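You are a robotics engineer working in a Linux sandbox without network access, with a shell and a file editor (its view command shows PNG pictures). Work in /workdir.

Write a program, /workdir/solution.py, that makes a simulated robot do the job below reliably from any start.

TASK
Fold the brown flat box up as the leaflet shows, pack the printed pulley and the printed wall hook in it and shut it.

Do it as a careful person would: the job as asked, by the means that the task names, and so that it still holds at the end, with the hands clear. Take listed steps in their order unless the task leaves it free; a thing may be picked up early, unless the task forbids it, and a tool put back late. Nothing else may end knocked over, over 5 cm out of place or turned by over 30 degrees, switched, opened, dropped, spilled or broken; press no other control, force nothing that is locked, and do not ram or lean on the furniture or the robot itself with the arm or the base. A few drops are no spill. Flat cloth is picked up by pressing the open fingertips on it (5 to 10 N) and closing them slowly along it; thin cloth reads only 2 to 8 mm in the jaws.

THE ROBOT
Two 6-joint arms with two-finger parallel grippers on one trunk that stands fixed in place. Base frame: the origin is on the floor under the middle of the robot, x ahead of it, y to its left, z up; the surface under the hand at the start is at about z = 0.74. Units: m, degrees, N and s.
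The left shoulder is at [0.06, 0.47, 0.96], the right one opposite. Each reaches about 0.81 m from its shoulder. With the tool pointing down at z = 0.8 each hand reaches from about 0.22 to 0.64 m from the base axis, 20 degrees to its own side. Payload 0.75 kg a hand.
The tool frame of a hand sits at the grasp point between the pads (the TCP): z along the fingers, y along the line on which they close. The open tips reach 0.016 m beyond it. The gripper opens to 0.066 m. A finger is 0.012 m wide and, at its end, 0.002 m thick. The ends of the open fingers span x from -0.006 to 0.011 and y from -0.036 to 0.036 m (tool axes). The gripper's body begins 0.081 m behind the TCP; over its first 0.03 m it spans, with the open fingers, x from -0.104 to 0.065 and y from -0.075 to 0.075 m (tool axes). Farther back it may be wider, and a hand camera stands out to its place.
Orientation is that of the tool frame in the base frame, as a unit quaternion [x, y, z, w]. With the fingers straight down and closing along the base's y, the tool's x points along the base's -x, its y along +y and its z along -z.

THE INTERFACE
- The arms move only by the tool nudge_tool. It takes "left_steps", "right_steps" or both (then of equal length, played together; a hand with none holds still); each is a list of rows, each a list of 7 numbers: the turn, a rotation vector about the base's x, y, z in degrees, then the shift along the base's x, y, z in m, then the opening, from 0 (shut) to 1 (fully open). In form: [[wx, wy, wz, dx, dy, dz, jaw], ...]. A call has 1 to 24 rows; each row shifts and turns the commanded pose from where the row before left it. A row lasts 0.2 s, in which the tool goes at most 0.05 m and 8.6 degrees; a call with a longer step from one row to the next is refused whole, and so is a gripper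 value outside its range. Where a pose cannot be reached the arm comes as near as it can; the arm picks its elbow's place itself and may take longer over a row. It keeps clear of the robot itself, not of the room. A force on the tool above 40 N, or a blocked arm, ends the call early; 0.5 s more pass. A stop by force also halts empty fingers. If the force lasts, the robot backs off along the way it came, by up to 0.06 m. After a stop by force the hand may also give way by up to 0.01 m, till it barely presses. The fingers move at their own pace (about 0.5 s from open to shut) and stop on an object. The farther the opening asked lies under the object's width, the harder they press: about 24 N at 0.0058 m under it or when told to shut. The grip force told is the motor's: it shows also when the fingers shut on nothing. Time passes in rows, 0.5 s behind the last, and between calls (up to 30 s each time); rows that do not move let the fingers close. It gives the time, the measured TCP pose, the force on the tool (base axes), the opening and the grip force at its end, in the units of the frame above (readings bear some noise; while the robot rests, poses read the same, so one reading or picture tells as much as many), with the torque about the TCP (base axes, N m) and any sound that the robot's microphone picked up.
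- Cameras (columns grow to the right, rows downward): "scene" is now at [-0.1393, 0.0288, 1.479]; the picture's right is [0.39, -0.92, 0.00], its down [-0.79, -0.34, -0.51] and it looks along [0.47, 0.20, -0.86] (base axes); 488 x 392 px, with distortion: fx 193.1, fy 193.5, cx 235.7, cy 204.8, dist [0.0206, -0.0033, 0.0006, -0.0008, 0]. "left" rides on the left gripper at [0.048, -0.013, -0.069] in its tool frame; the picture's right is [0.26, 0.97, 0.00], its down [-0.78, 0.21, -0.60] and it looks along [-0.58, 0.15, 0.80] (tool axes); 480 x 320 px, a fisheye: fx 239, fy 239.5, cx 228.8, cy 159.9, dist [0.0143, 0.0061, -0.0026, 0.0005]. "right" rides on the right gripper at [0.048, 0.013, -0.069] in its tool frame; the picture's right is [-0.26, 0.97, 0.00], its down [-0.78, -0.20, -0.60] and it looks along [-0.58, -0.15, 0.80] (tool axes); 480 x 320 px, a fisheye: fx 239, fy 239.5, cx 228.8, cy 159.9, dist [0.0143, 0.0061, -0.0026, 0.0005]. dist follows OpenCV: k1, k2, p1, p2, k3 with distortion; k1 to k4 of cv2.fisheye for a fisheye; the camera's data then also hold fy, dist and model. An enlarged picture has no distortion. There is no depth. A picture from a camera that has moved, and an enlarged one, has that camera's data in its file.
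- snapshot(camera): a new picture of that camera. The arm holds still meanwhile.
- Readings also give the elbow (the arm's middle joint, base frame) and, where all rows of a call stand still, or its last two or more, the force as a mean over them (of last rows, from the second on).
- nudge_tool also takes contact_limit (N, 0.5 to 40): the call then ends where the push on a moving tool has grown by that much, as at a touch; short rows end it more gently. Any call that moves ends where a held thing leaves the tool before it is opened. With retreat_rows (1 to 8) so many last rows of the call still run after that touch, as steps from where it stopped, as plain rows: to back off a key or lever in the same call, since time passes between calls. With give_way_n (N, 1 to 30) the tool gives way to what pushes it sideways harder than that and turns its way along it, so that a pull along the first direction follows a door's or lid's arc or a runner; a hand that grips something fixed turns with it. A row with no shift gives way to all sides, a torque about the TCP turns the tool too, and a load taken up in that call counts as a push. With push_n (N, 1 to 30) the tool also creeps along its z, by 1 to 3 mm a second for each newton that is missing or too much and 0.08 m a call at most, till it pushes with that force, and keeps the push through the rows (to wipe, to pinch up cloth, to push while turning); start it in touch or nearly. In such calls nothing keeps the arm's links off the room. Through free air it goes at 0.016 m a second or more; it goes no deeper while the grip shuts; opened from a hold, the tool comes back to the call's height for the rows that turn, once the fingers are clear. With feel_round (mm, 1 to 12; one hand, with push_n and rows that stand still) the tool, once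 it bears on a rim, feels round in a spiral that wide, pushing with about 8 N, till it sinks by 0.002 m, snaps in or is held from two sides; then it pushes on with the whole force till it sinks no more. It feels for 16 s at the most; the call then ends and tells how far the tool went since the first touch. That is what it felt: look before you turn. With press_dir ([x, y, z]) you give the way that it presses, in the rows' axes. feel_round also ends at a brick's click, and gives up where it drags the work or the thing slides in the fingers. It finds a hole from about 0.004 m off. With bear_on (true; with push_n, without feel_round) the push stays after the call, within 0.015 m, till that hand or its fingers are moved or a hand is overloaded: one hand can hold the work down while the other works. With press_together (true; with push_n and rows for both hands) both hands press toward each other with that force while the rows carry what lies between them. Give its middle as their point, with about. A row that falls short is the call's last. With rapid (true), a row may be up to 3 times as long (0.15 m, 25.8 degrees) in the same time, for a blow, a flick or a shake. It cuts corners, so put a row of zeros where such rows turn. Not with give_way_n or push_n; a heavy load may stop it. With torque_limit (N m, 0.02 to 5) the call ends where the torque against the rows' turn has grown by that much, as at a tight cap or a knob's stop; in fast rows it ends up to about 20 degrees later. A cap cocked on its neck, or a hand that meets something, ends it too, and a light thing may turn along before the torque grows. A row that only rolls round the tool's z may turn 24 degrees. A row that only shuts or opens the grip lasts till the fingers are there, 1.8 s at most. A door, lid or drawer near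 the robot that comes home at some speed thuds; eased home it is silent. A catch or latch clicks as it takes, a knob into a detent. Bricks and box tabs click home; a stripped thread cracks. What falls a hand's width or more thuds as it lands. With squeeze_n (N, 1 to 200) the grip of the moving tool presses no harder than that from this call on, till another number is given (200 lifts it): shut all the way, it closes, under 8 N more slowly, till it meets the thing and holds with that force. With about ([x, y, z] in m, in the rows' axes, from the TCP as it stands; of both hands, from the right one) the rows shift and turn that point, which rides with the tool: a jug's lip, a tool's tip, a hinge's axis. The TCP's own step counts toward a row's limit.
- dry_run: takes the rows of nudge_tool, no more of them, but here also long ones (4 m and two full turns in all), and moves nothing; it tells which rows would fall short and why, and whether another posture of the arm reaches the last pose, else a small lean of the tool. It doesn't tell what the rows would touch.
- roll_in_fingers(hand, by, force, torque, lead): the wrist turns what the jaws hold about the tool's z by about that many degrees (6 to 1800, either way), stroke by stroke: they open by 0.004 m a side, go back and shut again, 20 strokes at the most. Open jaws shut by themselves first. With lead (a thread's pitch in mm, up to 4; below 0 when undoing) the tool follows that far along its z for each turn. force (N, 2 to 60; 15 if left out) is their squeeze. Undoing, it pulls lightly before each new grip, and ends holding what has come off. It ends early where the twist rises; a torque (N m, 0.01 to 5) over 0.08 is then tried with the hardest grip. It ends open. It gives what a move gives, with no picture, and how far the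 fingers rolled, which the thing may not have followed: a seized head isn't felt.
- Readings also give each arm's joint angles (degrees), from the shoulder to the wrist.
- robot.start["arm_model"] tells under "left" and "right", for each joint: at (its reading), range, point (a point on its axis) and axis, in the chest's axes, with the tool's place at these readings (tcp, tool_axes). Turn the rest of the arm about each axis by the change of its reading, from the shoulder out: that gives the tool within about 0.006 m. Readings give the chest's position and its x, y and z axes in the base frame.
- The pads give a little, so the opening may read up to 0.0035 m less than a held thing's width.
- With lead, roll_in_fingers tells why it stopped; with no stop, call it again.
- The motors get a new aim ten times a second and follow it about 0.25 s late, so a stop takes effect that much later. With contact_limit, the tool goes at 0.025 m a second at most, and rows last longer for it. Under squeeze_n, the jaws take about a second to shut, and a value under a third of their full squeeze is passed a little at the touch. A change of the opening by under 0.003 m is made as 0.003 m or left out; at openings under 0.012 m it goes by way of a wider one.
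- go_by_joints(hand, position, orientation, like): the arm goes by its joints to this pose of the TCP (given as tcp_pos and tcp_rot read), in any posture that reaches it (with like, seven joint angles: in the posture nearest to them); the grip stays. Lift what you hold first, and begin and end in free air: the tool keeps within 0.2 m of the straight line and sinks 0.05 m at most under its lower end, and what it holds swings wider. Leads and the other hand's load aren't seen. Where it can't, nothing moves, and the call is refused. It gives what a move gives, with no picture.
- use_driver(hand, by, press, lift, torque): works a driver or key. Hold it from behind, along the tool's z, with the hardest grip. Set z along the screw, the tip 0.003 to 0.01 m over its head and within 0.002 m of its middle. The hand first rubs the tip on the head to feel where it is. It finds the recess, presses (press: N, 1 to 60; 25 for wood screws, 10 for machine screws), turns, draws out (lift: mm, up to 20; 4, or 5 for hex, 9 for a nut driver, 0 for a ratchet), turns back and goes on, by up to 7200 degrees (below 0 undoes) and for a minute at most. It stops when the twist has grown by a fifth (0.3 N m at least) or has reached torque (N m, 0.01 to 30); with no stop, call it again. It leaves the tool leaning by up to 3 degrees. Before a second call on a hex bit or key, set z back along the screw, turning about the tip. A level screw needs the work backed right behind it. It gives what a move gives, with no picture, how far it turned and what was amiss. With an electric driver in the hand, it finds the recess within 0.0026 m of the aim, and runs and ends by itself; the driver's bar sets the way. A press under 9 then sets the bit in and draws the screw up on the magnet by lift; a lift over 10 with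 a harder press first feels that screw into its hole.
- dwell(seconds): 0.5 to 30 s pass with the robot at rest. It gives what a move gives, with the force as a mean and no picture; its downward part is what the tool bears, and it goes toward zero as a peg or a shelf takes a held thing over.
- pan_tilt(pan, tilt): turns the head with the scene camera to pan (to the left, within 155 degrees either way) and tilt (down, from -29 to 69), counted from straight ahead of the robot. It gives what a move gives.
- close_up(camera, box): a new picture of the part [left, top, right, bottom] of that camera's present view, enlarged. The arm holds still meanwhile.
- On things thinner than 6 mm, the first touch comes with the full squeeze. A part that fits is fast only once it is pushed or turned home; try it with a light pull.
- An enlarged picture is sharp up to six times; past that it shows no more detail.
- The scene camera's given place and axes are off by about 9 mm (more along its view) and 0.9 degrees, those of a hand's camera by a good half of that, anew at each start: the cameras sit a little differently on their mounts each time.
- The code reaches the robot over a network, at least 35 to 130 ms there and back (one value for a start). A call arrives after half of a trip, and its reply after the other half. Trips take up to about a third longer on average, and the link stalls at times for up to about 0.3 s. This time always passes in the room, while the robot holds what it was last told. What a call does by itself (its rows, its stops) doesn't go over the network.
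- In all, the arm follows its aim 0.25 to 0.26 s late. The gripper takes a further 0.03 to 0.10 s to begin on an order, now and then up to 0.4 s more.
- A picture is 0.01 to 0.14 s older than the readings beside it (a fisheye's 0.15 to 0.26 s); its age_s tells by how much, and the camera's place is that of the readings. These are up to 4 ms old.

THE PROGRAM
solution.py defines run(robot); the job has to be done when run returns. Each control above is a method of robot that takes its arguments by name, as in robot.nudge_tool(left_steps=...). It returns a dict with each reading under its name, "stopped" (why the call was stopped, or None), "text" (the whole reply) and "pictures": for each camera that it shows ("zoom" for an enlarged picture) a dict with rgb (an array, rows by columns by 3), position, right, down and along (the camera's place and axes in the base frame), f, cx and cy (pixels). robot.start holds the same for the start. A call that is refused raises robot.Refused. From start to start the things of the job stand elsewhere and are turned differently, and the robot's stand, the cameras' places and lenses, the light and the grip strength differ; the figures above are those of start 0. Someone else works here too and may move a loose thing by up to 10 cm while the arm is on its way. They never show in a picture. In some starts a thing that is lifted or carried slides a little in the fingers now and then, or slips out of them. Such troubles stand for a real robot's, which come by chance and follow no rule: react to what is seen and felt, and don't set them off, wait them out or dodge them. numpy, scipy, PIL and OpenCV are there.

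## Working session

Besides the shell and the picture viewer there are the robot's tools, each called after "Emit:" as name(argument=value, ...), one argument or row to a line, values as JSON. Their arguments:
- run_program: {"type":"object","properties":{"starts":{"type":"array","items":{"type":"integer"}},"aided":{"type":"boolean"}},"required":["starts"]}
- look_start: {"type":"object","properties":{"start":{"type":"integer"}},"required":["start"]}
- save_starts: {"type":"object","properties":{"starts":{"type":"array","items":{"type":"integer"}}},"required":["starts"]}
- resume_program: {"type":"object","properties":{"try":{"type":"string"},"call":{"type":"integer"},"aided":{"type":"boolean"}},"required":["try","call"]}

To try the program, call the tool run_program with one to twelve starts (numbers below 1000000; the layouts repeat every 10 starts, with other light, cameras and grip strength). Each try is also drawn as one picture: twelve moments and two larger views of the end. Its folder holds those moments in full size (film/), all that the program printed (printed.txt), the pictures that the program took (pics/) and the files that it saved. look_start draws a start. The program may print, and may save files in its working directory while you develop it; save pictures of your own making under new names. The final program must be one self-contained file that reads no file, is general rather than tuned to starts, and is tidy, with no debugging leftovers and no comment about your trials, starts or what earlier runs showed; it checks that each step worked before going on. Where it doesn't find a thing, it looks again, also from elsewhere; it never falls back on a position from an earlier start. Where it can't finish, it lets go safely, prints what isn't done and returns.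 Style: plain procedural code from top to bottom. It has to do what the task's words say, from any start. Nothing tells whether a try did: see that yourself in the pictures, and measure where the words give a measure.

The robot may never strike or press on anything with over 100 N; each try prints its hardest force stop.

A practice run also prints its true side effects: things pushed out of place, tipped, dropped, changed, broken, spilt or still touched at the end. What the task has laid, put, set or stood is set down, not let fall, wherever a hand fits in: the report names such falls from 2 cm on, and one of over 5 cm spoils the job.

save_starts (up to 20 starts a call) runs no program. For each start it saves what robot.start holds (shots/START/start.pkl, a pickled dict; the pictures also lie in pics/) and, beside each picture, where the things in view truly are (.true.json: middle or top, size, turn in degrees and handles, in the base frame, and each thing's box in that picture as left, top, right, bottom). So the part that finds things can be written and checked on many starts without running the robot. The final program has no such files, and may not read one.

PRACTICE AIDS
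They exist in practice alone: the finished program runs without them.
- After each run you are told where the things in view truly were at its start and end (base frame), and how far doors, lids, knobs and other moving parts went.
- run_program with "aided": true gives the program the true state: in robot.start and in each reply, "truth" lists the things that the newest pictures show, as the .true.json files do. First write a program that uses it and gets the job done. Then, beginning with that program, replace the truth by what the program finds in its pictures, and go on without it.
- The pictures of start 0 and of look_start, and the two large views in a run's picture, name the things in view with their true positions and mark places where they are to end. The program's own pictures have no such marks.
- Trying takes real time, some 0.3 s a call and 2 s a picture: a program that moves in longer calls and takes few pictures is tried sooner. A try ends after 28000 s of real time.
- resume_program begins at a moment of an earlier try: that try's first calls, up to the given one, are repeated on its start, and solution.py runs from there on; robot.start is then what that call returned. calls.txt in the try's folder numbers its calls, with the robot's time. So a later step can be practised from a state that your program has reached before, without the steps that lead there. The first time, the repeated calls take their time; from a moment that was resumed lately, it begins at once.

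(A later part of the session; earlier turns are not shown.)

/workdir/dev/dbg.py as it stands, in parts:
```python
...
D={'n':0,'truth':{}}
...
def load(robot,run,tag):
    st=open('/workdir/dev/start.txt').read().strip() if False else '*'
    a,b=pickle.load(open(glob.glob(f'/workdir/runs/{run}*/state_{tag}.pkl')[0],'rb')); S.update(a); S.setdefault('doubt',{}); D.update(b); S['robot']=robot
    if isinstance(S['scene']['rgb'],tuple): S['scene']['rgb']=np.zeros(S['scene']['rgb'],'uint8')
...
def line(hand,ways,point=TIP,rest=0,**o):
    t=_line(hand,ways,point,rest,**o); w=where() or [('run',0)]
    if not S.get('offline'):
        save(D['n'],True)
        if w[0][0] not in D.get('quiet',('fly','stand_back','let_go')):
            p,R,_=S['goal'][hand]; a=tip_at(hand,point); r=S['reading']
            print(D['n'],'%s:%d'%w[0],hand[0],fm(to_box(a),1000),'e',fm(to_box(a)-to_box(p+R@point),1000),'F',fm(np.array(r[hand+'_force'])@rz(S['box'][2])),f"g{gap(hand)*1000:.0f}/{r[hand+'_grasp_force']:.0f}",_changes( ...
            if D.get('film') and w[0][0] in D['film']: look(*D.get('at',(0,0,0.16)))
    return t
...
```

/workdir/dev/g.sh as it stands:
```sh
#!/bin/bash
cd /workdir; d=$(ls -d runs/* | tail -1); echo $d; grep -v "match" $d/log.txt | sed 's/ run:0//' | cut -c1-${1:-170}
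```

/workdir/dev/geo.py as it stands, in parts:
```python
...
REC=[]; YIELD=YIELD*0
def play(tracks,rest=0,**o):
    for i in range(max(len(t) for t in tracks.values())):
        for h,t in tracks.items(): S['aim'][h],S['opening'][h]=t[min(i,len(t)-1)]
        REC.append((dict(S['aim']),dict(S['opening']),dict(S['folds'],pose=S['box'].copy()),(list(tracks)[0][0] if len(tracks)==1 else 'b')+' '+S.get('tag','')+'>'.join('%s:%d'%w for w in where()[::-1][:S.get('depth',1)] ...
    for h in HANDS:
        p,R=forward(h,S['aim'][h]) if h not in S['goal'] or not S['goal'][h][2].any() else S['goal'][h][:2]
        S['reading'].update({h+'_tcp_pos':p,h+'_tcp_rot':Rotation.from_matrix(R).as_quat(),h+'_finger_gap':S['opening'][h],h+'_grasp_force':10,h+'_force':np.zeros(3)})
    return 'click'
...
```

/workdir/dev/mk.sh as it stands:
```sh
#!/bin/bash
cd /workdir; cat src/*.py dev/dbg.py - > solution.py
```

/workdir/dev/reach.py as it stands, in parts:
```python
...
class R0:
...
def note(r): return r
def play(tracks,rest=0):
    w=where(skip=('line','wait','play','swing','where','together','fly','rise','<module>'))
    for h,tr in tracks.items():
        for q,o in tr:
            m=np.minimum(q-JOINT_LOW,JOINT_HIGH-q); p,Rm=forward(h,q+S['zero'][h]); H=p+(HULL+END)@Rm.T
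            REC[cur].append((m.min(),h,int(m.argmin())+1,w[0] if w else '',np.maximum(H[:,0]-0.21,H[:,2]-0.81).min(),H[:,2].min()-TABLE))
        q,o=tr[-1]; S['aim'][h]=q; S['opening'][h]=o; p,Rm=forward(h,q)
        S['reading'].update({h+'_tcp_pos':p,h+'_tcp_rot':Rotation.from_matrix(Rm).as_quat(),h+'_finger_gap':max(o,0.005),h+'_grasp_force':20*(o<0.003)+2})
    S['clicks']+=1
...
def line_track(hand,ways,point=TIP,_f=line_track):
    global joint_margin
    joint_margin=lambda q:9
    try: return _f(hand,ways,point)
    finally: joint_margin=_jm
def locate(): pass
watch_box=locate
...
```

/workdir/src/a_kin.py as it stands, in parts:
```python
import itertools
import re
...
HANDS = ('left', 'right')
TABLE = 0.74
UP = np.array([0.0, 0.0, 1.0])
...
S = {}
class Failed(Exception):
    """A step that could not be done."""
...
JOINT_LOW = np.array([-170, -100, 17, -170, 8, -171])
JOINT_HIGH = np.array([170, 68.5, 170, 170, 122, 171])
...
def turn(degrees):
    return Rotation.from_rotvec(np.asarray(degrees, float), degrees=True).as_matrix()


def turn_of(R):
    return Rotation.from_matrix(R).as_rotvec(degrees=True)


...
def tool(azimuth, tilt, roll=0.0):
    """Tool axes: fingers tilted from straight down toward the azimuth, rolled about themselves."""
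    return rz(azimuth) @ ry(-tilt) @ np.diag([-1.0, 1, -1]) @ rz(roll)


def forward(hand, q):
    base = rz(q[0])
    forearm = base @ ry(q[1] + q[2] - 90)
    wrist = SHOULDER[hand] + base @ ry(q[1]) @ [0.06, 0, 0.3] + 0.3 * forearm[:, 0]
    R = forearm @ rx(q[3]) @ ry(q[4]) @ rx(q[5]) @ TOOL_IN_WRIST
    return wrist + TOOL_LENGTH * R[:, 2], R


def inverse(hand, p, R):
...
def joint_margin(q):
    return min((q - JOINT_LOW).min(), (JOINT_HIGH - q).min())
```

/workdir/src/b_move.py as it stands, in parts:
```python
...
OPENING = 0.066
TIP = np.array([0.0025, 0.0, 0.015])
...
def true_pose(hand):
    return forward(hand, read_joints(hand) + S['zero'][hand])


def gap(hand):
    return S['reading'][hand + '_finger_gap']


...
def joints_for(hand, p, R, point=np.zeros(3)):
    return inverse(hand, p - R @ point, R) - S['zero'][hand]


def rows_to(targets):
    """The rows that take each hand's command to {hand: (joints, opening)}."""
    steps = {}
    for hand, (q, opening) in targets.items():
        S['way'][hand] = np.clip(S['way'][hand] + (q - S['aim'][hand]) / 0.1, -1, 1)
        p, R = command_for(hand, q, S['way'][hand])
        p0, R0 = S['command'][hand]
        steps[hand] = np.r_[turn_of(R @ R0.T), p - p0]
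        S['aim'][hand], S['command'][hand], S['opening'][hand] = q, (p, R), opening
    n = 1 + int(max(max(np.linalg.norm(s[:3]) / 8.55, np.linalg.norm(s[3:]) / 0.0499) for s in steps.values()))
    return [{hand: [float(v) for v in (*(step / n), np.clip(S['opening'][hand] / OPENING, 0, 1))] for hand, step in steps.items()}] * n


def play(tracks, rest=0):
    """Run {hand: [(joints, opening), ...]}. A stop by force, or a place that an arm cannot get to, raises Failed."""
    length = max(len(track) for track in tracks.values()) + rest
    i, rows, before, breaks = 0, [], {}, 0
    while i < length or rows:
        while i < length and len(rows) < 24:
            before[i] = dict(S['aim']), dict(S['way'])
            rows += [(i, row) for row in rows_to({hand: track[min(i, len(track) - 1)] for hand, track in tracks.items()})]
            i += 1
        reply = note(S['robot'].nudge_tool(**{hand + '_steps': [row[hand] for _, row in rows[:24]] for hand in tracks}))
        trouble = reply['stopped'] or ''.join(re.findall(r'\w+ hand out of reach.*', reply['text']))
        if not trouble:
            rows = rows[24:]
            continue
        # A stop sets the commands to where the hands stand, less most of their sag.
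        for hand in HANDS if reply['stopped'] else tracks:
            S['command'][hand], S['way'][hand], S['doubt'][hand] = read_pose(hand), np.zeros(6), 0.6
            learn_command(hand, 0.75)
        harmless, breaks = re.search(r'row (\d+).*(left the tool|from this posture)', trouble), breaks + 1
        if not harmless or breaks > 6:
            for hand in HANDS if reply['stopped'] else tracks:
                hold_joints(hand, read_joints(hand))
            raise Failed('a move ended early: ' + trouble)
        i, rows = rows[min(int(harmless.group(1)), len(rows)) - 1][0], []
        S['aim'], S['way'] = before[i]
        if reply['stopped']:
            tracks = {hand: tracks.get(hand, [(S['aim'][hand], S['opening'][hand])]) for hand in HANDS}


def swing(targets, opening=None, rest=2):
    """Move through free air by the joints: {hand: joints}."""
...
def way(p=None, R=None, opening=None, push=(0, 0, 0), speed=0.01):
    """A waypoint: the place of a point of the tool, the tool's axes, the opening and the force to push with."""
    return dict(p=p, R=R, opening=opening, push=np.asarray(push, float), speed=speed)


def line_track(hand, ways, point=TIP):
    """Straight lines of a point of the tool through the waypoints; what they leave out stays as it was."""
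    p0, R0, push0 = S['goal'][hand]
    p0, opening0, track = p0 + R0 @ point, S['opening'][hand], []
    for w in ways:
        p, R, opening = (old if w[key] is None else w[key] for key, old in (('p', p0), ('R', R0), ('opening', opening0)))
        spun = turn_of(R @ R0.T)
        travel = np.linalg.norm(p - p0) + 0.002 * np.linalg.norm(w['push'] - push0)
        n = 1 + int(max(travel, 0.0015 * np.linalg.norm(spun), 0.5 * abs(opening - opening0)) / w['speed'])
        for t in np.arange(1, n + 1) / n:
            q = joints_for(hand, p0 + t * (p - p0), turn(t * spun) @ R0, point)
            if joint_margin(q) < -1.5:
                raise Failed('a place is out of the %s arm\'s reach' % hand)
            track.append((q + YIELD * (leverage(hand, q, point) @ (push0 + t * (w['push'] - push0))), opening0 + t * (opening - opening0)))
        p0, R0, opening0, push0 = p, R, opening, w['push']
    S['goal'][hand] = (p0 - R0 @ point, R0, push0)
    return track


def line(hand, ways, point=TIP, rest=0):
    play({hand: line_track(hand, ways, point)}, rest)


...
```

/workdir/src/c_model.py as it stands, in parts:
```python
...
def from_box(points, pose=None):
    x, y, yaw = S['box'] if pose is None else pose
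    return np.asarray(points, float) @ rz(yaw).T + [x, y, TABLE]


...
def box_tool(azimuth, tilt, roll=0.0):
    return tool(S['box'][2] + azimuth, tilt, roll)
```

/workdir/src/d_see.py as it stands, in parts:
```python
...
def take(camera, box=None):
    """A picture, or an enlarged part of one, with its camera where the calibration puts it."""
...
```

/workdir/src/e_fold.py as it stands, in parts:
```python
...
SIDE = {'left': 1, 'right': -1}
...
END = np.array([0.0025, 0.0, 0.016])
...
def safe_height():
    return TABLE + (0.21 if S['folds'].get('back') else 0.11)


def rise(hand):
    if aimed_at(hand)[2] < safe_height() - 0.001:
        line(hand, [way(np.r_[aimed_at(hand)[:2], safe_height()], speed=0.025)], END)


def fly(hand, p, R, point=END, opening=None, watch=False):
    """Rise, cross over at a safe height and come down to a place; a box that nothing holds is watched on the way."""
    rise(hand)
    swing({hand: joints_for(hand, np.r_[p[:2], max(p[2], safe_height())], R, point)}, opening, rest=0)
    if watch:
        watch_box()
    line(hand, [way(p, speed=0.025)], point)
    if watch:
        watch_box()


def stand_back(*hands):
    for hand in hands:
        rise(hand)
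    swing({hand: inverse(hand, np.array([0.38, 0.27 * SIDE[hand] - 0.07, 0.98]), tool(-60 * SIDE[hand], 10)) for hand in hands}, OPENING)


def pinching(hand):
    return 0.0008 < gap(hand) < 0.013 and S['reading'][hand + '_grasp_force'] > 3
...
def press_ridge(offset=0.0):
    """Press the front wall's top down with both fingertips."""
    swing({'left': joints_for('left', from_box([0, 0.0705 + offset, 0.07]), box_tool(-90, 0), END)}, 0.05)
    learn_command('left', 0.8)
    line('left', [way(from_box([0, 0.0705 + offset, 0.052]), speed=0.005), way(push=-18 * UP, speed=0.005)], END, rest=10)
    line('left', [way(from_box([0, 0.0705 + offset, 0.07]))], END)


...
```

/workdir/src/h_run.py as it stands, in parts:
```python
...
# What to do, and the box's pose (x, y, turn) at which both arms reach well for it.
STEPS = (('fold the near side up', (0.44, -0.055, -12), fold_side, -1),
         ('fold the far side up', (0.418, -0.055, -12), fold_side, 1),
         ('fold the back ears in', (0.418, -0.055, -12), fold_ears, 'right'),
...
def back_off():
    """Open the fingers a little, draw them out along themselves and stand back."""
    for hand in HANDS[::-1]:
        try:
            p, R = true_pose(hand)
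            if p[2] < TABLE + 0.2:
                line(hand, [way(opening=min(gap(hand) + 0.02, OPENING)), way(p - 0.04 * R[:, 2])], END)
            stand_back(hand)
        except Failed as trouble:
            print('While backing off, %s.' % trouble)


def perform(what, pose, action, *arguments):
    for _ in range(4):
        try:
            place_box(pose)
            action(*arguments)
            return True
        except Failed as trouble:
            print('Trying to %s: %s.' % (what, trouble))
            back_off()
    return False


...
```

```bash
cd /workdir; python3 - <<'E'
p='src/b_move.py'; s=open(p).read()
s=s.replace("def play(tracks, rest=0):","def play(tracks, rest=0, **options):")
s=s.replace("for _, row in rows[:24]] for hand in tracks}))","for _, row in rows[:24]] for hand in tracks}, **options))")
s=s.replace('''def line(hand, ways, point=TIP, rest=0):
    play({hand: line_track(hand, ways, point)}, rest)''','''def line(hand, ways, point=TIP, rest=0, **options):
    play({hand: line_track(hand, ways, point)}, rest, **options)''')
s=s.replace('''def rows_to(targets):''','''def reach(hand, p, R, point):
    """Joints that take a point of the tool to a place; where a joint is at its limit, the tool leans a little."""
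    def errors(q):
        p1, R1 = forward(hand, q + S['zero'][hand])
        return np.r_[5000 * (p1 + R1 @ point - p), turn_of(R1 @ R.T)]

    q = joints_for(hand, p, R, point)
    if joint_margin(q) < 0:
        q = least_squares(errors, np.clip(q, JOINT_LOW + 0.1, JOINT_HIGH - 0.1), bounds=(JOINT_LOW, JOINT_HIGH)).x
        if np.linalg.norm(errors(q)) > 10:
            raise Failed('a place is out of the %s arm\\'s reach' % hand)
    return q


def rows_to(targets):''')
s=s.replace('''            q = joints_for(hand, p0 + t * (p - p0), turn(t * spun) @ R0, point)
            if joint_margin(q) < -1.5:
                raise Failed('a place is out of the %s arm\\'s reach' % hand)
''','''            q = reach(hand, p0 + t * (p - p0), turn(t * spun) @ R0, point)
''')
open(p,'w').write(s)
p='src/e_fold.py'; s=open(p).read()
s=s.replace("swing({hand: joints_for(hand, np.r_[p[:2], max(p[2], safe_height())], R, point)}","swing({hand: reach(hand, np.r_[p[:2], max(p[2], safe_height())], R, point)}")
s=s.replace('''def stand_back(*hands):
    for hand in hands:
        rise(hand)
    swing({hand: inverse(hand, np.array([0.38, 0.27 * SIDE[hand] - 0.07, 0.98]), tool(-60 * SIDE[hand], 10)) for hand in hands}, OPENING)''',
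'''def stand_back(*hands):
    for hand in hands:
        try:
            rise(hand)
        except Failed:
            swing({hand: S['aim'][hand] - [0, 15, 0, 0, 0, 0]})
    swing({hand: inverse(hand, np.array([0.38, 0.27 * SIDE[hand] - 0.07, 0.98]), tool(-60 * SIDE[hand], 10)) for hand in hands}, OPENING)''')
open(p,'w').write(s)
p='src/h_run.py'; s=open(p).read()
s=s.replace("(0.44, -0.055, -12)","(0.447, -0.042, -13)").replace("(0.418, -0.055, -12)","(0.413, -0.055, -12)")
a=s.index("    for hand in HANDS[::-1]:"); b=s.index("def perform")
s=s[:a]+'''    for hand in HANDS[::-1]:
        p, R = true_pose(hand)
        if p[2] < TABLE + 0.2:
            with contextlib.suppress(Failed):
                line(hand, [way(opening=min(gap(hand) + 0.02, OPENING))], rest=2)
                line(hand, [way(p - 0.04 * R[:, 2])], END)
        with contextlib.suppress(Failed):
            stand_back(hand)


'''+s[b:]
open(p,'w').write(s)
p='src/a_kin.py'; s=open(p).read()
s=s.replace("import itertools","import contextlib\nimport itertools")
open(p,'w').write(s)
p='dev/reach.py'; s=open(p).read()
s=s.replace("def play(tracks,rest=0):","def play(tracks,rest=0,**o):")
s=s.replace("def locate(): pass","reach=joints_for\ndef locate(): pass")
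open(p,'w').write(s)
p='dev/dbg.py'; s=open(p).read()
s=s.replace("g{gap(hand)*1000:.0f}/","g{gap(hand)*1000:.1f}/")
open(p,'w').write(s)
E
grep -n "reach" src/*.py | grep -v '"""' | cut -c1-140; for d in runs/074_*; do grep -H "== .* lock" $d/log.txt | cut -c1-60; done; grep -E "roll_inner_wall:31" runs/074_start[3679]/log.txt | cut -c1-80
```

```text
src/b_move.py:57:def reach(hand, p, R, point):
src/b_move.py:67:            raise Failed('a place is out of the %s arm\'s reach' % hand)
src/b_move.py:94:        trouble = reply['stopped'] or ''.join(re.findall(r'\w+ hand out of reach.*', reply['text']))
src/b_move.py:142:            q = reach(hand, p0 + t * (p - p0), turn(t * spun) @ R0, point)
src/d_see.py:102:def find_outline(pic, points, outward, reach):
src/d_see.py:110:    s = np.arange(-reach - 2, reach + 2.01, 0.5)
src/d_see.py:114:    i = 1 + (fall * peaks * (1 - 0.3 * np.abs(s) / reach))[:, 1:-1].argmax(1)
src/d_see.py:126:def fit_flat(pic, names, pose, reaches, doubt=0.0):
src/d_see.py:134:    for reach in reaches:
src/d_see.py:135:        match = find_outline(*view(x), outward @ rz(pose[2]).T, reach)
src/d_see.py:136:        fit = least_squares(lambda x: np.r_[outline_errors(*view(x), match), 0.05 * x], x, loss='cauchy', f_scale=max(reach
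src/d_see.py:177:def fit_camera(pic, points, outward, reaches):
src/d_see.py:180:    for reach in reaches:
src/d_see.py:181:        match = find_outline(nudged(pic, x), points, outward, reach)
src/d_see.py:182:        x = least_squares(lambda x: np.r_[outline_errors(nudged(pic, x), points, match), x / [15, 15, 15, 4, 4, 4] * reach 
src/d_see.py:183:                          x, loss='cauchy', f_scale=max(reach / 5, 0.5)).x
src/d_see.py:275:    for reaches in ((40, 25, 14, 7, 3), (8, 4, 2)):
src/d_see.py:277:                                  reaches if 'hand' in pic else (14, 7, 3))) for pic in pics]
src/d_see2.py:142:def fit_part(name, pic, near, reach):
src/d_see2.py:145:    xs, ys = (c + np.arange(-reach - size * cell, reach + size * cell, cell) for c in near[:2])
src/e_fold.py:46:    swing({hand: reach(hand, np.r_[p[:2], max(p[2], safe_height())], R, point)}, opening, rest=0)
src/h_run.py:5:# What to do, and the box's pose (x, y, turn) at which both arms reach well for it.
src/h_run.py:30:    raise Failed('the box could not be moved into reach')
runs/074_start0/log.txt:== 284 lock the front wall t=508 box
runs/074_start1/log.txt:== 339 lock the front wall t=578 box
runs/074_start3/log.txt:== 263 lock the front wall t=472 box
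runs/074_start4/log.txt:== 355 lock the front wall t=608 box
runs/074_start5/log.txt:== 442 lock the front wall t=684 box
runs/074_start6/log.txt:== 285 lock the front wall t=513 box
runs/074_start7/log.txt:== 290 lock the front wall t=506 box
runs/074_start9/log.txt:== 342 lock the front wall t=586 box
runs/074_start3/log.txt:282 roll_inner_wall:31 l [0 64 23] e [0 1 1] F [-12 12 7
runs/074_start3/log.txt:336 roll_inner_wall:31 l [-2 65 17] e [-2 1 -5] F [-12 1
runs/074_start3/log.txt:377 roll_inner_wall:31 l [-2 65 17] e [-2 2 -5] F [-10 1
runs/074_start6/log.txt:319 roll_inner_wall:31 l [0 64 22] e [0 1 -0] F [-8 8 6]
runs/074_start7/log.txt:307 roll_inner_wall:31 l [-0 64 20] e [-0 0 -2] F [-13 1
runs/074_start7/log.txt:348 roll_inner_wall:31 l [-1 65 19] e [-1 1 -3] F [-9 8 
runs/074_start7/log.txt:413 roll_inner_wall:31 l [-2 65 20] e [-2 1 -3] F [-14 1
runs/074_start7/log.txt:460 roll_inner_wall:31 l [-2 66 18] e [-2 2 -4] F [-12 1
runs/074_start9/log.txt:377 roll_inner_wall:31 l [-1 64 21] e [-1 0 -1] F [-13 1
runs/074_start9/log.txt:434 roll_inner_wall:31 l [-2 64 18] e [-2 0 -4] F [-12 1
```

```bash
cd /workdir; sed -i 's/def reach(hand/def joints_near(hand/; s/q = reach(hand/q = joints_near(hand/' src/b_move.py; sed -i 's/{hand: reach(hand/{hand: joints_near(hand/' src/e_fold.py; sed -i 's/^reach=joints_for/joints_near=joints_for/' dev/reach.py
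cat > /tmp/lock1.py <<'E'
def astride(width, height, down, opening):
    return way(from_box([0, 0.0785 - width / 2, height]), box_tool(0, 0), opening, -down * UP, 0.004)
def run(robot):
    c=robot.start['clock']
    import os
    for name,tag in (('074_start3',282),('074_start9',377),('074_start7',307),('074_start6',319)):
        load(robot,name,tag)
        if abs(S['reading']['clock']-c)<0.3: break
    D['ang']='T I'
    line('left', [astride(0.036, 0.012, 1.5, 0.036), astride(0.034, 0.007, 0, 0.034)], END)
    line('left', [astride(0.024, 0.007, 0, 0.022), astride(0.016, 0.008, 0, 0.01), astride(0.01, 0.008, 0, 0)], END, rest=2,squeeze_n=35)
    for k in range(3):
        line('left', [astride(0.01, 0.008, 0, 0)], END, rest=8)
    line('left', [astride(0.01, 0.008, 0, 0)], END, rest=4,squeeze_n=7)
    line('left', [astride(0.01, 0.008, 8, 0)], END, rest=1)
    line('left', [astride(0.01, 0.008, 16, 0)], END, rest=2)
    line('left', [astride(0.01, 0.008, 2, 0.02), astride(0.01, 0.008, 0, 0.045), astride(0.01, 0.075, 0, 0.045)], END,squeeze_n=200)
    press_ridge()
E
dev/mk.sh < /tmp/lock1.py
```

```text
(no output)
```

Emit:
resume_program(
  try="074_start3",
  call=282,
  aided=true,
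)

```text
start 3: the program ran to its end; ended at 534 s after 13 calls; force stops 0; side effects: none; picture: runs/083_start3/film.png
truly, at the start (base frame, m): brown flat box middle [0.462, -0.088, 0.741], turned 173.0 degrees; printed pulley middle [0.556, 0.155, 0.749], turned 78.0 degrees; brown flat box inside top [0.462, -0.089, 0.743], turned 173.0 degrees; printed wall hook middle [0.621, -0.204, 0.749], turned -94.0 degrees; brown flat box lid middle [0.437, -0.282, 0.741], turned to 0.0 degrees (shut 90.0, open 0.0); brown flat box right lid wing middle [0.342, -0.273, 0.741], turned to 0.0 degrees (shut 90.0, open 0.0); brown flat box right front ear middle [0.37, 0.027, 0.741], turned to -0.0 degrees (shut 90.0, open 0.0); brown flat box back wall middle [0.449, -0.188, 0.741], turned to -0.0 degrees (shut 90.0, open 0.0); brown flat box lid flap middle [0.426, -0.373, 0.741], turned to 0.0 degrees (shut 90.0, open 0.0); brown flat box right back ear middle [0.345, -0.174, 0.741], turned to 0.0 degrees (shut 90.0, open 0.0); brown flat box left lid wing middle [0.532, -0.297, 0.741], turned to 0.0 degrees (shut 90.0, open 0.0); brown flat box inner wall middle [0.482, 0.066, 0.741], turned to 0.0 degrees (shut 90.0, open 0.0); brown flat box wall top middle [0.478, 0.039, 0.741], turned to 0.0 degrees (shut 90.0, open 0.0); brown flat box left back ear middle [0.554, -0.2, 0.741], turned to 0.0 degrees (shut 90.0, open 0.0); brown flat box front wall middle [0.475, 0.012, 0.741], turned to -0.0 degrees (shut 90.0, open 0.0); brown flat box right side middle [0.357, -0.074, 0.741], turned to -0.0 degrees (shut 90.0, open 0.0)
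truly, at the end (base frame, m): brown flat box middle [0.42, 0.062, 0.742], turned 178.0 degrees; printed pulley middle [0.556, 0.155, 0.749], turned 78.0 degrees; brown flat box inside top [0.42, 0.061, 0.743], turned 178.0 degrees; brown flat box inner wall middle [0.422, 0.145, 0.797], turned to 42.6 degrees (shut 90.0, open 0.0); brown flat box wall top middle [0.423, 0.167, 0.783], turned to 56.1 degrees (shut 90.0, open 0.0); brown flat box front wall middle [0.423, 0.153, 0.761], turned to 52.9 degrees (shut 90.0, open 0.0); brown flat box left back ear middle [0.477, -0.014, 0.771], turned to 86.9 degrees (shut 90.0, open 0.0); brown flat box left front ear middle [0.481, 0.139, 0.771], turned to 78.4 degrees (shut 90.0, open 0.0); brown flat box right front ear middle [0.365, 0.142, 0.77], turned to 80.3 degrees (shut 90.0, open 0.0); brown flat box right back ear middle [0.358, -0.013, 0.77], turned to 81.6 degrees (shut 90.0, open 0.0); brown flat box back wall middle [0.416, -0.039, 0.742], turned to -0.1 degrees (shut 90.0, open 0.0); brown flat box left side middle [0.506, 0.059, 0.765], turned to 77.8 degrees (shut 90.0, open 0.0); brown flat box right side middle [0.334, 0.065, 0.765], turned to 80.5 degrees (shut 90.0, open 0.0); brown flat box lid middle [0.413, -0.134, 0.741], turned to 0.0 degrees (shut 90.0, open 0.0); brown flat box left lid wing middle [0.508, -0.14, 0.742], turned to 0.4 degrees (shut 90.0, open 0.0); brown flat box right lid wing middle [0.318, -0.134, 0.742], turned to 0.8 degrees (shut 90.0, open 0.0)
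truly, parts that move: brown flat box lid turns from 90 (shut) to 0 (open) degrees: 0 at the start, -0.3 to 0 on the way, 0 at the end; brown flat box right lid wing turns from 90 (shut) to 0 (open) degrees: 0 at the start, 0 to 0.9 on the way, 0.8 at the end; brown flat box right front ear turns from 90 (shut) to 0 (open) degrees: -0 at the start, -4.1 to 125.4 on the way, 80.3 at the end; brown flat box back wall turns from 90 (shut) to 0 (open) degrees: -0 at the start, -1.1 to 0.3 on the way, -0.1 at the end; brown flat box lid flap turns from 90 (shut) to 0 (open) degrees: 0 at the start, 0 to 0.5 on the way, 0.4 at the end; brown flat box right back ear turns from 90 (shut) to 0 (open) degrees: 0 at the start, -4.1 to 138.9 on the way, 81.6 at the end; brown flat box left lid wing turns from 90 (shut) to 0 (open) degrees: 0 at the start, 0 to 0.5 on the way, 0.4 at the end; brown flat box inner wall turns from 90 (shut) to 0 (open) degrees: 0 at the start, -0.1 to 74.7 on the way, 42.6 at the end
```

```bash
cd /workdir; dev/g.sh
```

```text
runs/083_start3
283 l [3 61 14] e [3 -1 7] F [3 -2 9] g34.4/2 box [-2 -3 1] -0/0 T=98.0 I=46.2
284 l [2 70 13] e [2 -4 5] F [12 -13 -3] g22.0/18 box [-3 -1 1] -0/0 F=89 T=95.2 I=64.4
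285 l [2 70 14] e [2 -3 6] F [10 -11 -3] g21.9/18 box [-3 -0 2] -0/0 T=94.3 I=65.7
286 l [2 70 14] e [2 -3 6] F [9 -10 -3] g21.7/17 box [-3 -0 2] -0/0 T=93.0 I=67.4
287 l [2 71 14] e [2 -2 6] F [4 -4 -3] g20.3/19 box [-3 -0 2] -0/0 T=89.4 I=72.8
288 l [2 71 14] e [2 -2 6] F [4 -5 -2] g20.7/7 box [-3 -0 2] -0/0 T=88.9 I=73.4
289 l [2 72 13] e [2 -2 5] F [5 -6 19] g20.7/7 box [-3 1 1] -0/0 T=88.9 I=73.5
290 l [-1 74 2] e [-1 0 -6] F [-2 -1 25] g23.2/7 box [-5 4 1] -0/0 T=87.7 I=74.7
292 l [2 74 74] e [2 1 -1] F [-1 1 -8] g44.8/0 box [-3 -12 2] -0/0 sN=80 sF=77 fN=80 fF=79 F=54 T=55.8 I=42.4
294 press_ridge:4 l [-2 68 50] e [-2 -2 -2] F [0 -0 30] g50.0/0 box [-4 -11 2] -0/1 sN=90 sF=91 fN=88 fF=88 T=64.6 I=56.4
295 press_ridge:5 l [-3 70 66] e [-3 -1 -4] F [-1 1 -8] g49.8/0 box [-6 -9 2] -0/0 sN=80 sF=78 fN=80 fF=78 T=56.1 I=42.6
```

```bash
cd /workdir; cat > /tmp/lock1.py <<'E'
def astride(width, height, down, opening):
    return way(from_box([0, 0.0785 - width / 2, height]), box_tool(0, 0), opening, -down * UP, 0.004)
def run(robot):
    c=robot.start['clock']
    for name,tag in (('074_start3',282),('074_start9',377),('074_start7',307),('074_start6',319)):
        load(robot,name,tag)
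        if abs(S['reading']['clock']-c)<0.3: break
    D['ang']='T I'
    line('left', [astride(0.036, 0.012, 1.5, 0.036), astride(0.034, 0.004, 6, 0.034)], END,rest=1)
    line('left', [astride(0.034, 0.005, 0, 0.034)], END)
    line('left', [astride(0.024, 0.005, 0, 0.022), astride(0.016, 0.005, 0, 0.01), astride(0.01, 0.005, 0, 0)], END, rest=2)
    line('left', [astride(0.01, 0.005, 0, 0.014)], END, rest=1)
    line('left', [astride(0.01, 0.02, 0, 0.014)], END, rest=1)
    line('left', [astride(0.01, 0.02, 0, 0)], END, rest=5,squeeze_n=8)
    line('left', [astride(0.01, 0.02, 8, 0)], END, rest=1)
    line('left', [astride(0.01, 0.01, 16, 0)], END, rest=2)
    line('left', [astride(0.01, 0.01, 2, 0.02), astride(0.01, 0.008, 0, 0.045), astride(0.01, 0.075, 0, 0.045)], END,squeeze_n=200)
    press_ridge()
E
dev/mk.sh < /tmp/lock1.py
```

```text
(no output)
```

Emit:
resume_program(
  try="074_start3",
  call=282,
  aided=true,
)

```text
start 3: the program ran to its end; ended at 535 s after 14 calls; force stops 0; side effects: none; picture: runs/084_start3/film.png
truly, at the start (base frame, m): brown flat box middle [0.462, -0.088, 0.741], turned 173.0 degrees; printed pulley middle [0.556, 0.155, 0.749], turned 78.0 degrees; brown flat box inside top [0.462, -0.089, 0.743], turned 173.0 degrees; printed wall hook middle [0.621, -0.204, 0.749], turned -94.0 degrees; brown flat box lid middle [0.437, -0.282, 0.741], turned to 0.0 degrees (shut 90.0, open 0.0); brown flat box right lid wing middle [0.342, -0.273, 0.741], turned to 0.0 degrees (shut 90.0, open 0.0); brown flat box right front ear middle [0.37, 0.027, 0.741], turned to -0.0 degrees (shut 90.0, open 0.0); brown flat box back wall middle [0.449, -0.188, 0.741], turned to -0.0 degrees (shut 90.0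, open 0.0); brown flat box lid flap middle [0.426, -0.373, 0.741], turned to 0.0 degrees (shut 90.0, open 0.0); brown flat box right back ear middle [0.345, -0.174, 0.741], turned to 0.0 degrees (shut 90.0, open 0.0); brown flat box left lid wing middle [0.532, -0.297, 0.741], turned to 0.0 degrees (shut 90.0, open 0.0); brown flat box inner wall middle [0.482, 0.066, 0.741], turned to 0.0 degrees (shut 90.0, open 0.0); brown flat box wall top middle [0.478, 0.039, 0.741], turned to 0.0 degrees (shut 90.0, open 0.0); brown flat box left back ear middle [0.554, -0.2, 0.741], turned to 0.0 degrees (shut 90.0, open 0.0); brown flat box front wall middle [0.475, 0.012, 0.741], turned to -0.0 degrees (shut 90.0, open 0.0); brown flat box right side middle [0.357, -0.074, 0.741], turned to -0.0 degrees (shut 90.0, open 0.0)
truly, at the end (base frame, m): brown flat box middle [0.418, 0.074, 0.742], turned 178.0 degrees; printed pulley middle [0.556, 0.155, 0.749], turned 78.0 degrees; brown flat box inside top [0.418, 0.072, 0.743], turned 178.0 degrees; printed wall hook middle [0.621, -0.204, 0.749], turned -94.0 degrees; brown flat box wall top middle [0.42, 0.148, 0.789], turned to 92.4 degrees (shut 90.0, open 0.0); brown flat box inner wall middle [0.42, 0.144, 0.766], turned to 86.8 degrees (shut 90.0, open 0.0); brown flat box front wall middle [0.42, 0.151, 0.766], turned to 89.4 degrees (shut 90.0, open 0.0); brown flat box left back ear middle [0.47, -0.002, 0.766], turned to 86.8 degrees (shut 90.0, open 0.0); brown flat box left front ear middle [0.472, 0.146, 0.766], turned to 89.6 degrees (shut 90.0, open 0.0); brown flat box right back ear middle [0.36, -0.001, 0.766], turned to 81.6 degrees (shut 90.0, open 0.0); brown flat box right front ear middle [0.367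, 0.149, 0.766], turned to 89.6 degrees (shut 90.0, open 0.0); brown flat box back wall middle [0.415, -0.027, 0.742], turned to -0.1 degrees (shut 90.0, open 0.0); brown flat box left side middle [0.499, 0.072, 0.766], turned to 89.5 degrees (shut 90.0, open 0.0); brown flat box right side middle [0.336, 0.077, 0.766], turned to 89.5 degrees (shut 90.0, open 0.0); brown flat box lid middle [0.412, -0.122, 0.741], turned to 0.1 degrees (shut 90.0, open 0.0); brown flat box left lid wing middle [0.507, -0.128, 0.742], turned to 0.4 degrees (shut 90.0, open 0.0)
truly, parts that move: brown flat box lid turns from 90 (shut) to 0 (open) degrees: 0 at the start, -0.1 to 0.1 on the way, 0.1 at the end; brown flat box right lid wing turns from 90 (shut) to 0 (open) degrees: 0 at the start, 0 to 0 on the way, 0 at the end; brown flat box right front ear turns from 90 (shut) to 0 (open) degrees: -0 at the start, -0 to 89.8 on the way, 89.6 at the end; brown flat box back wall turns from 90 (shut) to 0 (open) degrees: -0 at the start, -0.9 to 1.5 on the way, -0.1 at the end; brown flat box lid flap turns from 90 (shut) to 0 (open) degrees: 0 at the start, 0 to 0 on the way, 0 at the end; brown flat box right back ear turns from 90 (shut) to 0 (open) degrees: 0 at the start, 0 to 82.1 on the way, 81.6 at the end; brown flat box left lid wing turns from 90 (shut) to 0 (open) degrees: 0 at the start, 0 to 0.4 on the way, 0.4 at the end; brown flat box inner wall turns from 90 (shut) to 0 (open) degrees: 0 at the start, 0 to 103 on the way, 86.8 at the end
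```

```bash
cd /workdir; dev/g.sh
```

```text
runs/084_start3
283 l [-1 64 2] e [-1 3 -2] F [0 0 16] g33.4/2 box [-4 -0 1] 1/0 T=96.6 I=51.6
284 l [2 62 5] e [2 0 0] F [6 -3 -7] g33.6/2 box [-1 -3 4] 1/1 T=96.3 I=51.6
285 l [1 72 7] e [1 -2 2] F [5 -6 1] g17.5/15 box [-2 -0 4] -0/1 F=89 T=77.0 I=91.8
286 l [1 72 7] e [1 -2 2] F [1 -2 0] g16.7/8 box [-2 -1 4] -0/2 T=75.3 I=94.7
287 l [-1 75 18] e [-1 2 -2] F [4 -5 -9] g16.5/8 box [-4 2 15] -0/2 T=74.8 I=95.6
288 l [-0 75 19] e [-0 2 -1] F [3 -5 -8] g16.0/7 box [-4 2 16] -0/2 T=73.9 I=97.1
289 l [-7 80 6] e [-7 7 -14] F [2 -2 5] g16.0/7 box [-10 7 3] 1/1 T=73.7 I=97.5
290 l [-6 80 2] e [-6 7 -8] F [-1 0 32] g16.0/7 box [-10 7 1] 1/0 T=73.7 I=97.6
   ! 291 ['stopped in row 5 (left hand): the held thing left the tool; the commanded pose is now the measured one']
293 l [2 74 75] e [2 1 -0] F [-0 1 -8] g45.2/0 box [-6 1 1] -0/0 T=76.3 I=102.6
   ! 295 ['heard: click, click']
295 press_ridge:4 l [-1 71 50] e [-1 1 -2] F [-3 5 31] g50.3/0 box [-6 1 2] -0/0 T=92.1 I=87.1
296 press_ridge:5 l [-2 72 68] e [-2 2 -2] F [-1 0 -8] g50.3/0 box [-9 3 2] -0/0 T=92.4 I=86.8
```

```bash
cd /workdir; cat > /tmp/lock1.py <<'E'
def astride(width, height, down, opening):
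    return way(from_box([0, 0.0785 - width / 2, height]), box_tool(0, 0), opening, -down * UP, 0.004)
def run(robot):
    c=robot.start['clock']
    for name,tag in (('074_start3',282),('074_start9',377),('074_start7',307),('074_start6',319)):
        load(robot,name,tag)
        if abs(S['reading']['clock']-c)<0.3: break
    D['ang']='T I'
    line('left', [astride(0.036, 0.012, 1.5, 0.036), astride(0.034, 0.007, 3, 0.034)], END,rest=1)
    line('left', [astride(0.024, 0.007, 1, 0.022), astride(0.016, 0.007, 1, 0.01), astride(0.01, 0.007, 1, 0)], END, rest=2)
    for k in range(4):
        g=gap('left')
        if g<0.0085: break
        line('left', [astride(0.01, 0.007, 1, g+0.004)], END, rest=1)
        line('left', [astride(0.01, 0.007, 1, 0)], END, rest=2)
    line('left', [astride(0.01, 0.007, 1, 0)], END, rest=5,squeeze_n=4)
    line('left', [astride(0.01, 0.003, 10, 0)], END, rest=3)
    line('left', [astride(0.01, 0.004, 2, 0.02), astride(0.01, 0.008, 0, 0.045), astride(0.01, 0.075, 0, 0.045)], END)
    press_ridge()
E
dev/mk.sh < /tmp/lock1.py
```

```text
(no output)
```

Emit:
resume_program(
  try="074_start3",
  call=282,
  aided=true,
)

```text
start 3: the program ran to its end; ended at 552 s after 17 calls; force stops 0; side effects: none; picture: runs/085_start3/film.png
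truly, at the start (base frame, m): brown flat box middle [0.462, -0.088, 0.741], turned 173.0 degrees; printed pulley middle [0.556, 0.155, 0.749], turned 78.0 degrees; brown flat box inside top [0.462, -0.089, 0.743], turned 173.0 degrees; printed wall hook middle [0.621, -0.204, 0.749], turned -94.0 degrees; brown flat box lid middle [0.437, -0.282, 0.741], turned to 0.0 degrees (shut 90.0, open 0.0); brown flat box right lid wing middle [0.342, -0.273, 0.741], turned to 0.0 degrees (shut 90.0, open 0.0); brown flat box right front ear middle [0.37, 0.027, 0.741], turned to -0.0 degrees (shut 90.0, open 0.0); brown flat box back wall middle [0.449, -0.188, 0.741], turned to -0.0 degrees (shut 90.0, open 0.0); brown flat box lid flap middle [0.426, -0.373, 0.741], turned to 0.0 degrees (shut 90.0, open 0.0); brown flat box right back ear middle [0.345, -0.174, 0.741], turned to 0.0 degrees (shut 90.0, open 0.0); brown flat box left lid wing middle [0.532, -0.297, 0.741], turned to 0.0 degrees (shut 90.0, open 0.0); brown flat box inner wall middle [0.482, 0.066, 0.741], turned to 0.0 degrees (shut 90.0, open 0.0); brown flat box wall top middle [0.478, 0.039, 0.741], turned to 0.0 degrees (shut 90.0, open 0.0); brown flat box left back ear middle [0.554, -0.2, 0.741], turned to 0.0 degrees (shut 90.0, open 0.0); brown flat box front wall middle [0.475, 0.012, 0.741], turned to -0.0 degrees (shut 90.0, open 0.0); brown flat box right side middle [0.357, -0.074, 0.741], turned to -0.0 degrees (shut 90.0, open 0.0)
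truly, at the end (base frame, m): brown flat box middle [0.42, 0.071, 0.742], turned 178.0 degrees; printed pulley middle [0.556, 0.155, 0.749], turned 78.0 degrees; brown flat box inside top [0.42, 0.069, 0.743], turned 178.0 degrees; brown flat box wall top middle [0.423, 0.144, 0.79], turned to 90.6 degrees (shut 90.0, open 0.0); brown flat box inner wall middle [0.423, 0.14, 0.766], turned to 88.6 degrees (shut 90.0, open 0.0); brown flat box front wall middle [0.423, 0.148, 0.766], turned to 89.4 degrees (shut 90.0, open 0.0); brown flat box left back ear middle [0.473, -0.006, 0.766], turned to 86.8 degrees (shut 90.0, open 0.0); brown flat box left front ear middle [0.475, 0.142, 0.766], turned to 89.6 degrees (shut 90.0, open 0.0); brown flat box right front ear middle [0.37, 0.146, 0.766], turned to 89.6 degrees (shut 90.0, open 0.0); brown flat box right back ear middle [0.363, -0.005, 0.766], turned to 81.6 degrees (shut 90.0, open 0.0); brown flat box back wall middle [0.417, -0.03, 0.742], turned to -0.0 degrees (shut 90.0, open 0.0); brown flat box left side middle [0.502, 0.068, 0.766], turned to 89.2 degrees (shut 90.0, open 0.0); brown flat box right side middle [0.339, 0.073, 0.766], turned to 89.2 degrees (shut 90.0, open 0.0); brown flat box lid middle [0.414, -0.125, 0.741], turned to 0.0 degrees (shut 90.0, open 0.0); brown flat box left lid wing middle [0.509, -0.132, 0.742], turned to 0.4 degrees (shut 90.0, open 0.0); brown flat box right lid wing middle [0.319, -0.125, 0.742], turned to 0.8 degrees (shut 90.0, open 0.0)
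truly, parts that move: brown flat box lid turns from 90 (shut) to 0 (open) degrees: 0 at the start, 0 to 0.1 on the way, 0 at the end; brown flat box right lid wing turns from 90 (shut) to 0 (open) degrees: 0 at the start, 0 to 0.8 on the way, 0.8 at the end; brown flat box right front ear turns from 90 (shut) to 0 (open) degrees: -0 at the start, -0 to 90 on the way, 89.6 at the end; brown flat box back wall turns from 90 (shut) to 0 (open) degrees: -0 at the start, -0.3 to 0.1 on the way, -0 at the end; brown flat box lid flap turns from 90 (shut) to 0 (open) degrees: 0 at the start, 0 to 0 on the way, 0 at the end; brown flat box right back ear turns from 90 (shut) to 0 (open) degrees: 0 at the start, 0 to 82.1 on the way, 81.6 at the end; brown flat box left lid wing turns from 90 (shut) to 0 (open) degrees: 0 at the start, 0 to 0.4 on the way, 0.4 at the end; brown flat box inner wall turns from 90 (shut) to 0 (open) degrees: 0 at the start, 0 to 107.3 on the way, 88.6 at the end
```

```bash
cd /workdir; dev/g.sh
```

```text
runs/085_start3
283 l [-0 63 6] e [-0 2 -1] F [-0 0 7] g34.4/2 box [-3 -1 1] -0/0 T=97.8 I=49.2
284 l [0 74 6] e [0 1 -1] F [12 -10 -5] g8.6/18 box [-3 -2 3] -0/0 T=72.9 I=107.3
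285 l [-0 74 6] e [-0 1 -1] F [2 -2 0] g12.7/0 box [-3 -1 1] -0/0 T=76.5 I=102.4
286 l [0 74 6] e [0 1 -1] F [1 -1 0] g8.9/7 box [-3 -2 2] -0/0 T=77.3 I=103.0
287 l [0 74 6] e [0 1 -1] F [1 -2 0] g12.9/0 box [-3 -1 2] -0/0 T=77.6 I=101.3
288 l [-0 75 6] e [-0 1 -1] F [1 -1 0] g8.9/7 box [-4 -2 2] -0/0 T=78.3 I=102.1
289 l [-0 75 6] e [-0 1 -1] F [-3 3 1] g12.7/0 box [-4 -1 2] -0/0 T=78.2 I=100.8
290 l [0 75 6] e [0 1 -1] F [-3 2 -0] g8.6/13 box [-3 -2 2] -0/0 T=78.8 I=101.6
291 l [0 75 6] e [0 1 -1] F [2 -1 -0] g12.5/0 box [-3 -1 2] -0/0 T=78.9 I=100.1
292 l [-0 75 6] e [-0 1 -1] F [2 -1 -0] g8.9/8 box [-4 -2 2] -0/0 T=79.5 I=100.9
293 l [-0 75 6] e [-0 1 -1] F [1 -1 -0] g8.9/7 box [-4 -2 2] -0/0 T=79.5 I=100.9
   ! 294 ['heard: click, click']
294 l [-0 75 2] e [-0 1 -1] F [-10 7 21] g8.9/8 box [-4 -2 2] -0/0 T=80.5 I=99.9
296 l [1 74 74] e [1 0 -1] F [-2 0 -8] g44.8/0 box [-3 -2 2] -0/0 T=80.5 I=98.6
298 press_ridge:4 l [-1 71 50] e [-1 0 -2] F [-4 4 32] g49.8/0 box [-4 -2 2] -0/0 T=90.5 I=88.6
299 press_ridge:5 l [-2 71 68] e [-2 0 -2] F [0 0 -8] g50.0/0 box [-6 -0 2] -0/0 T=90.6 I=88.6
```

Emit:
resume_program(
  try="074_start7",
  call=307,
  aided=true,
)

```text
start 7: the program ran to its end; ended at 563 s after 11 calls; force stops 1, the hardest at 40 N; side effects: print box inner is still touched; print box left back ear is still touched; picture: runs/086_start7/film.png
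truly, at the start (base frame, m): brown flat box middle [0.483, 0.05, 0.742], turned 164.0 degrees; printed pulley middle [0.656, 0.1, 0.749], turned 90.0 degrees; brown flat box inside top [0.483, 0.048, 0.743], turned 164.0 degrees; printed wall hook middle [0.639, -0.081, 0.749], turned -109.0 degrees; brown flat box lid middle [0.429, -0.139, 0.741], turned to 0.0 degrees (shut 90.0, open 0.0); brown flat box lid flap middle [0.404, -0.226, 0.741], turned to 0.0 degrees (shut 90.0, open 0.0); brown flat box right lid wing middle [0.337, -0.115, 0.741], turned to 0.0 degrees (shut 90.0, open 0.0); brown flat box left lid wing middle [0.52, -0.168, 0.741], turned to 0.0 degrees (shut 90.0, open 0.0); brown flat box back wall middle [0.456, -0.047, 0.741], turned to -0.0 degrees (shut 90.0, open 0.0); brown flat box right back ear middle [0.354, -0.017, 0.742], turned to 0.0 degrees (shut 90.0, open 0.0); brown flat box right side middle [0.382, 0.079, 0.742], turned to 0.0 degrees (shut 90.0, open 0.0); brown flat box right front ear middle [0.41, 0.178, 0.741], turned to 0.0 degrees (shut 90.0, open 0.0); brown flat box left back ear middle [0.557, -0.075, 0.742], turned to 0.0 degrees (shut 90.0, open 0.0); brown flat box front wall middle [0.511, 0.147, 0.741], turned to 0.0 degrees (shut 90.0, open 0.0); brown flat box wall top middle [0.519, 0.173, 0.741], turned to 0.0 degrees (shut 90.0, open 0.0); pin cap middle [0.375, 0.345, 0.746], turned 90.0 degrees
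truly, at the end (base frame, m): brown flat box middle [0.371, 0.046, 0.742], turned 151.0 degrees; printed pulley middle [0.66, 0.097, 0.749], turned 91.0 degrees; brown flat box inside top [0.37, 0.044, 0.743], turned 151.0 degrees; printed wall hook middle [0.639, -0.081, 0.749], turned -109.0 degrees; brown flat box inner wall middle [0.43, 0.15, 0.795], turned to 26.9 degrees (shut 90.0, open 0.0); brown flat box left side middle [0.451, 0.001, 0.763], turned to 64.9 degrees (shut 90.0, open 0.0); brown flat box wall top middle [0.43, 0.15, 0.768], turned to 38.0 degrees (shut 90.0, open 0.0); brown flat box front wall middle [0.419, 0.131, 0.753], turned to 28.9 degrees (shut 90.0, open 0.0); brown flat box left front ear middle [0.468, 0.084, 0.775], turned to 75.5 degrees (shut 90.0, open 0.0); brown flat box left back ear middle [0.397, -0.047, 0.774], turned to 101.1 degrees (shut 90.0, open 0.0); brown flat box right front ear middle [0.361, 0.148, 0.77], turned to 67.8 degrees (shut 90.0, open 0.0); brown flat box back wall middle [0.322, -0.042, 0.742], turned to -0.0 degrees (shut 90.0, open 0.0); brown flat box right side middle [0.297, 0.088, 0.765], turned to 79.9 degrees (shut 90.0, open 0.0); brown flat box right back ear middle [0.283, 0.01, 0.77], turned to 86.3 degrees (shut 90.0, open 0.0); pin cap middle [0.375, 0.345, 0.746], turned 90.0 degrees; brown flat box left lid wing middle [0.356, -0.175, 0.742], turned to 0.3 degrees (shut 90.0, open 0.0)
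truly, parts that move: brown flat box lid turns from 90 (shut) to 0 (open) degrees: 0 at the start, -0.3 to 0 on the way, 0 at the end; brown flat box lid flap turns from 90 (shut) to 0 (open) degrees: 0 at the start, 0 to 0.6 on the way, 0.5 at the end; brown flat box right lid wing turns from 90 (shut) to 0 (open) degrees: 0 at the start, 0 to 0.6 on the way, 0.6 at the end; brown flat box left lid wing turns from 90 (shut) to 0 (open) degrees: 0 at the start, 0 to 0.4 on the way, 0.3 at the end; brown flat box back wall turns from 90 (shut) to 0 (open) degrees: -0 at the start, -1 to 0.8 on the way, -0 at the end; brown flat box right back ear turns from 90 (shut) to 0 (open) degrees: 0 at the start, -2.4 to 146.7 on the way, 86.3 at the end; brown flat box right side turns from 90 (shut) to 0 (open) degrees: 0 at the start, 0 to 135.6 on the way, 79.9 at the end; brown flat box right front ear turns from 90 (shut) to 0 (open) degrees: 0 at the start, -2.4 to 123.4 on the way, 67.8 at the end
```

```bash
cd /workdir; dev/g.sh
```

```text
runs/086_start7
308 l [0 62 3] e [0 0 -4] F [5 -3 10] g37.6/19 box [-1 4 1] 0/0 sN=82 sF=80 fN=88 fF=90 F=84 T=47.4 I=26.3
309 l [-0 73 5] e [-0 -1 -2] F [16 -13 -5] g34.8/31 box [-0 13 3] 0/1 sF=77 fF=87 F=80 T=25.8 I=52.0
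310 l [1 75 5] e [1 2 -2] F [13 -12 -6] g39.0/0 box [0 -2 2] 0/0 sN=80 fN=82 fF=79 F=58 T=37.8 I=25.6
311 l [-0 72 12] e [-0 -2 5] F [5 -4 4] g6.8/21 box [3 -6 3] 2/1 sN=78 sF=73 fN=86 fF=85 F=78 T=8.8 I=23.0
312 l [0 72 13] e [0 -2 6] F [4 -5 3] g6.4/20 box [3 -6 3] 2/1 T=7.9 I=22.9
313 l [2 72 11] e [2 -2 8] F [5 -3 32] g6.7/21 box [3 -7 3] 1/1 T=8.5 I=24.0
315 l [0 76 72] e [0 2 -3] F [-2 2 -9] g45.4/0 box [2 -11 2] 0/0 fN=79 fF=76 F=54 T=27.6 I=26.2
317 press_ridge:4 l [-8 82 24] e [-8 12 -28] F [7 -1 11] g50.2/0 box [-59 -30 3] -27/1 sN=81 sF=66 fN=68 bF=120 F=1 T=59.5 I=37.8
318 press_ridge:5 l [-1 73 68] e [-1 2 -2] F [-3 3 -8] g50.4/0 box [-55 -27 2] -27/0 bF=101 F=29 T=38.1 I=26.9
```

```bash
cd /workdir; cat > /tmp/lock2.py <<'E'
def astride(width, height, down, opening):
    return way(from_box([0, 0.0785 - width / 2, height]), box_tool(0, 0), opening, -down * UP, 0.004)
def run(robot):
    load(robot,'074_start7',307)
    D['ang']='T I F'
    for w in (astride(0.036, 0.016, 2, 0.036),astride(0.036, 0.012, 1.5, 0.036), astride(0.035, 0.0095, 2.2, 0.035),astride(0.034, 0.007, 3, 0.034),astride(0.034, 0.007, 3, 0.034)):
        line('left', [w], END); take('left')
E
dev/mk.sh < /tmp/lock2.py
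```

```text
(no output)
```

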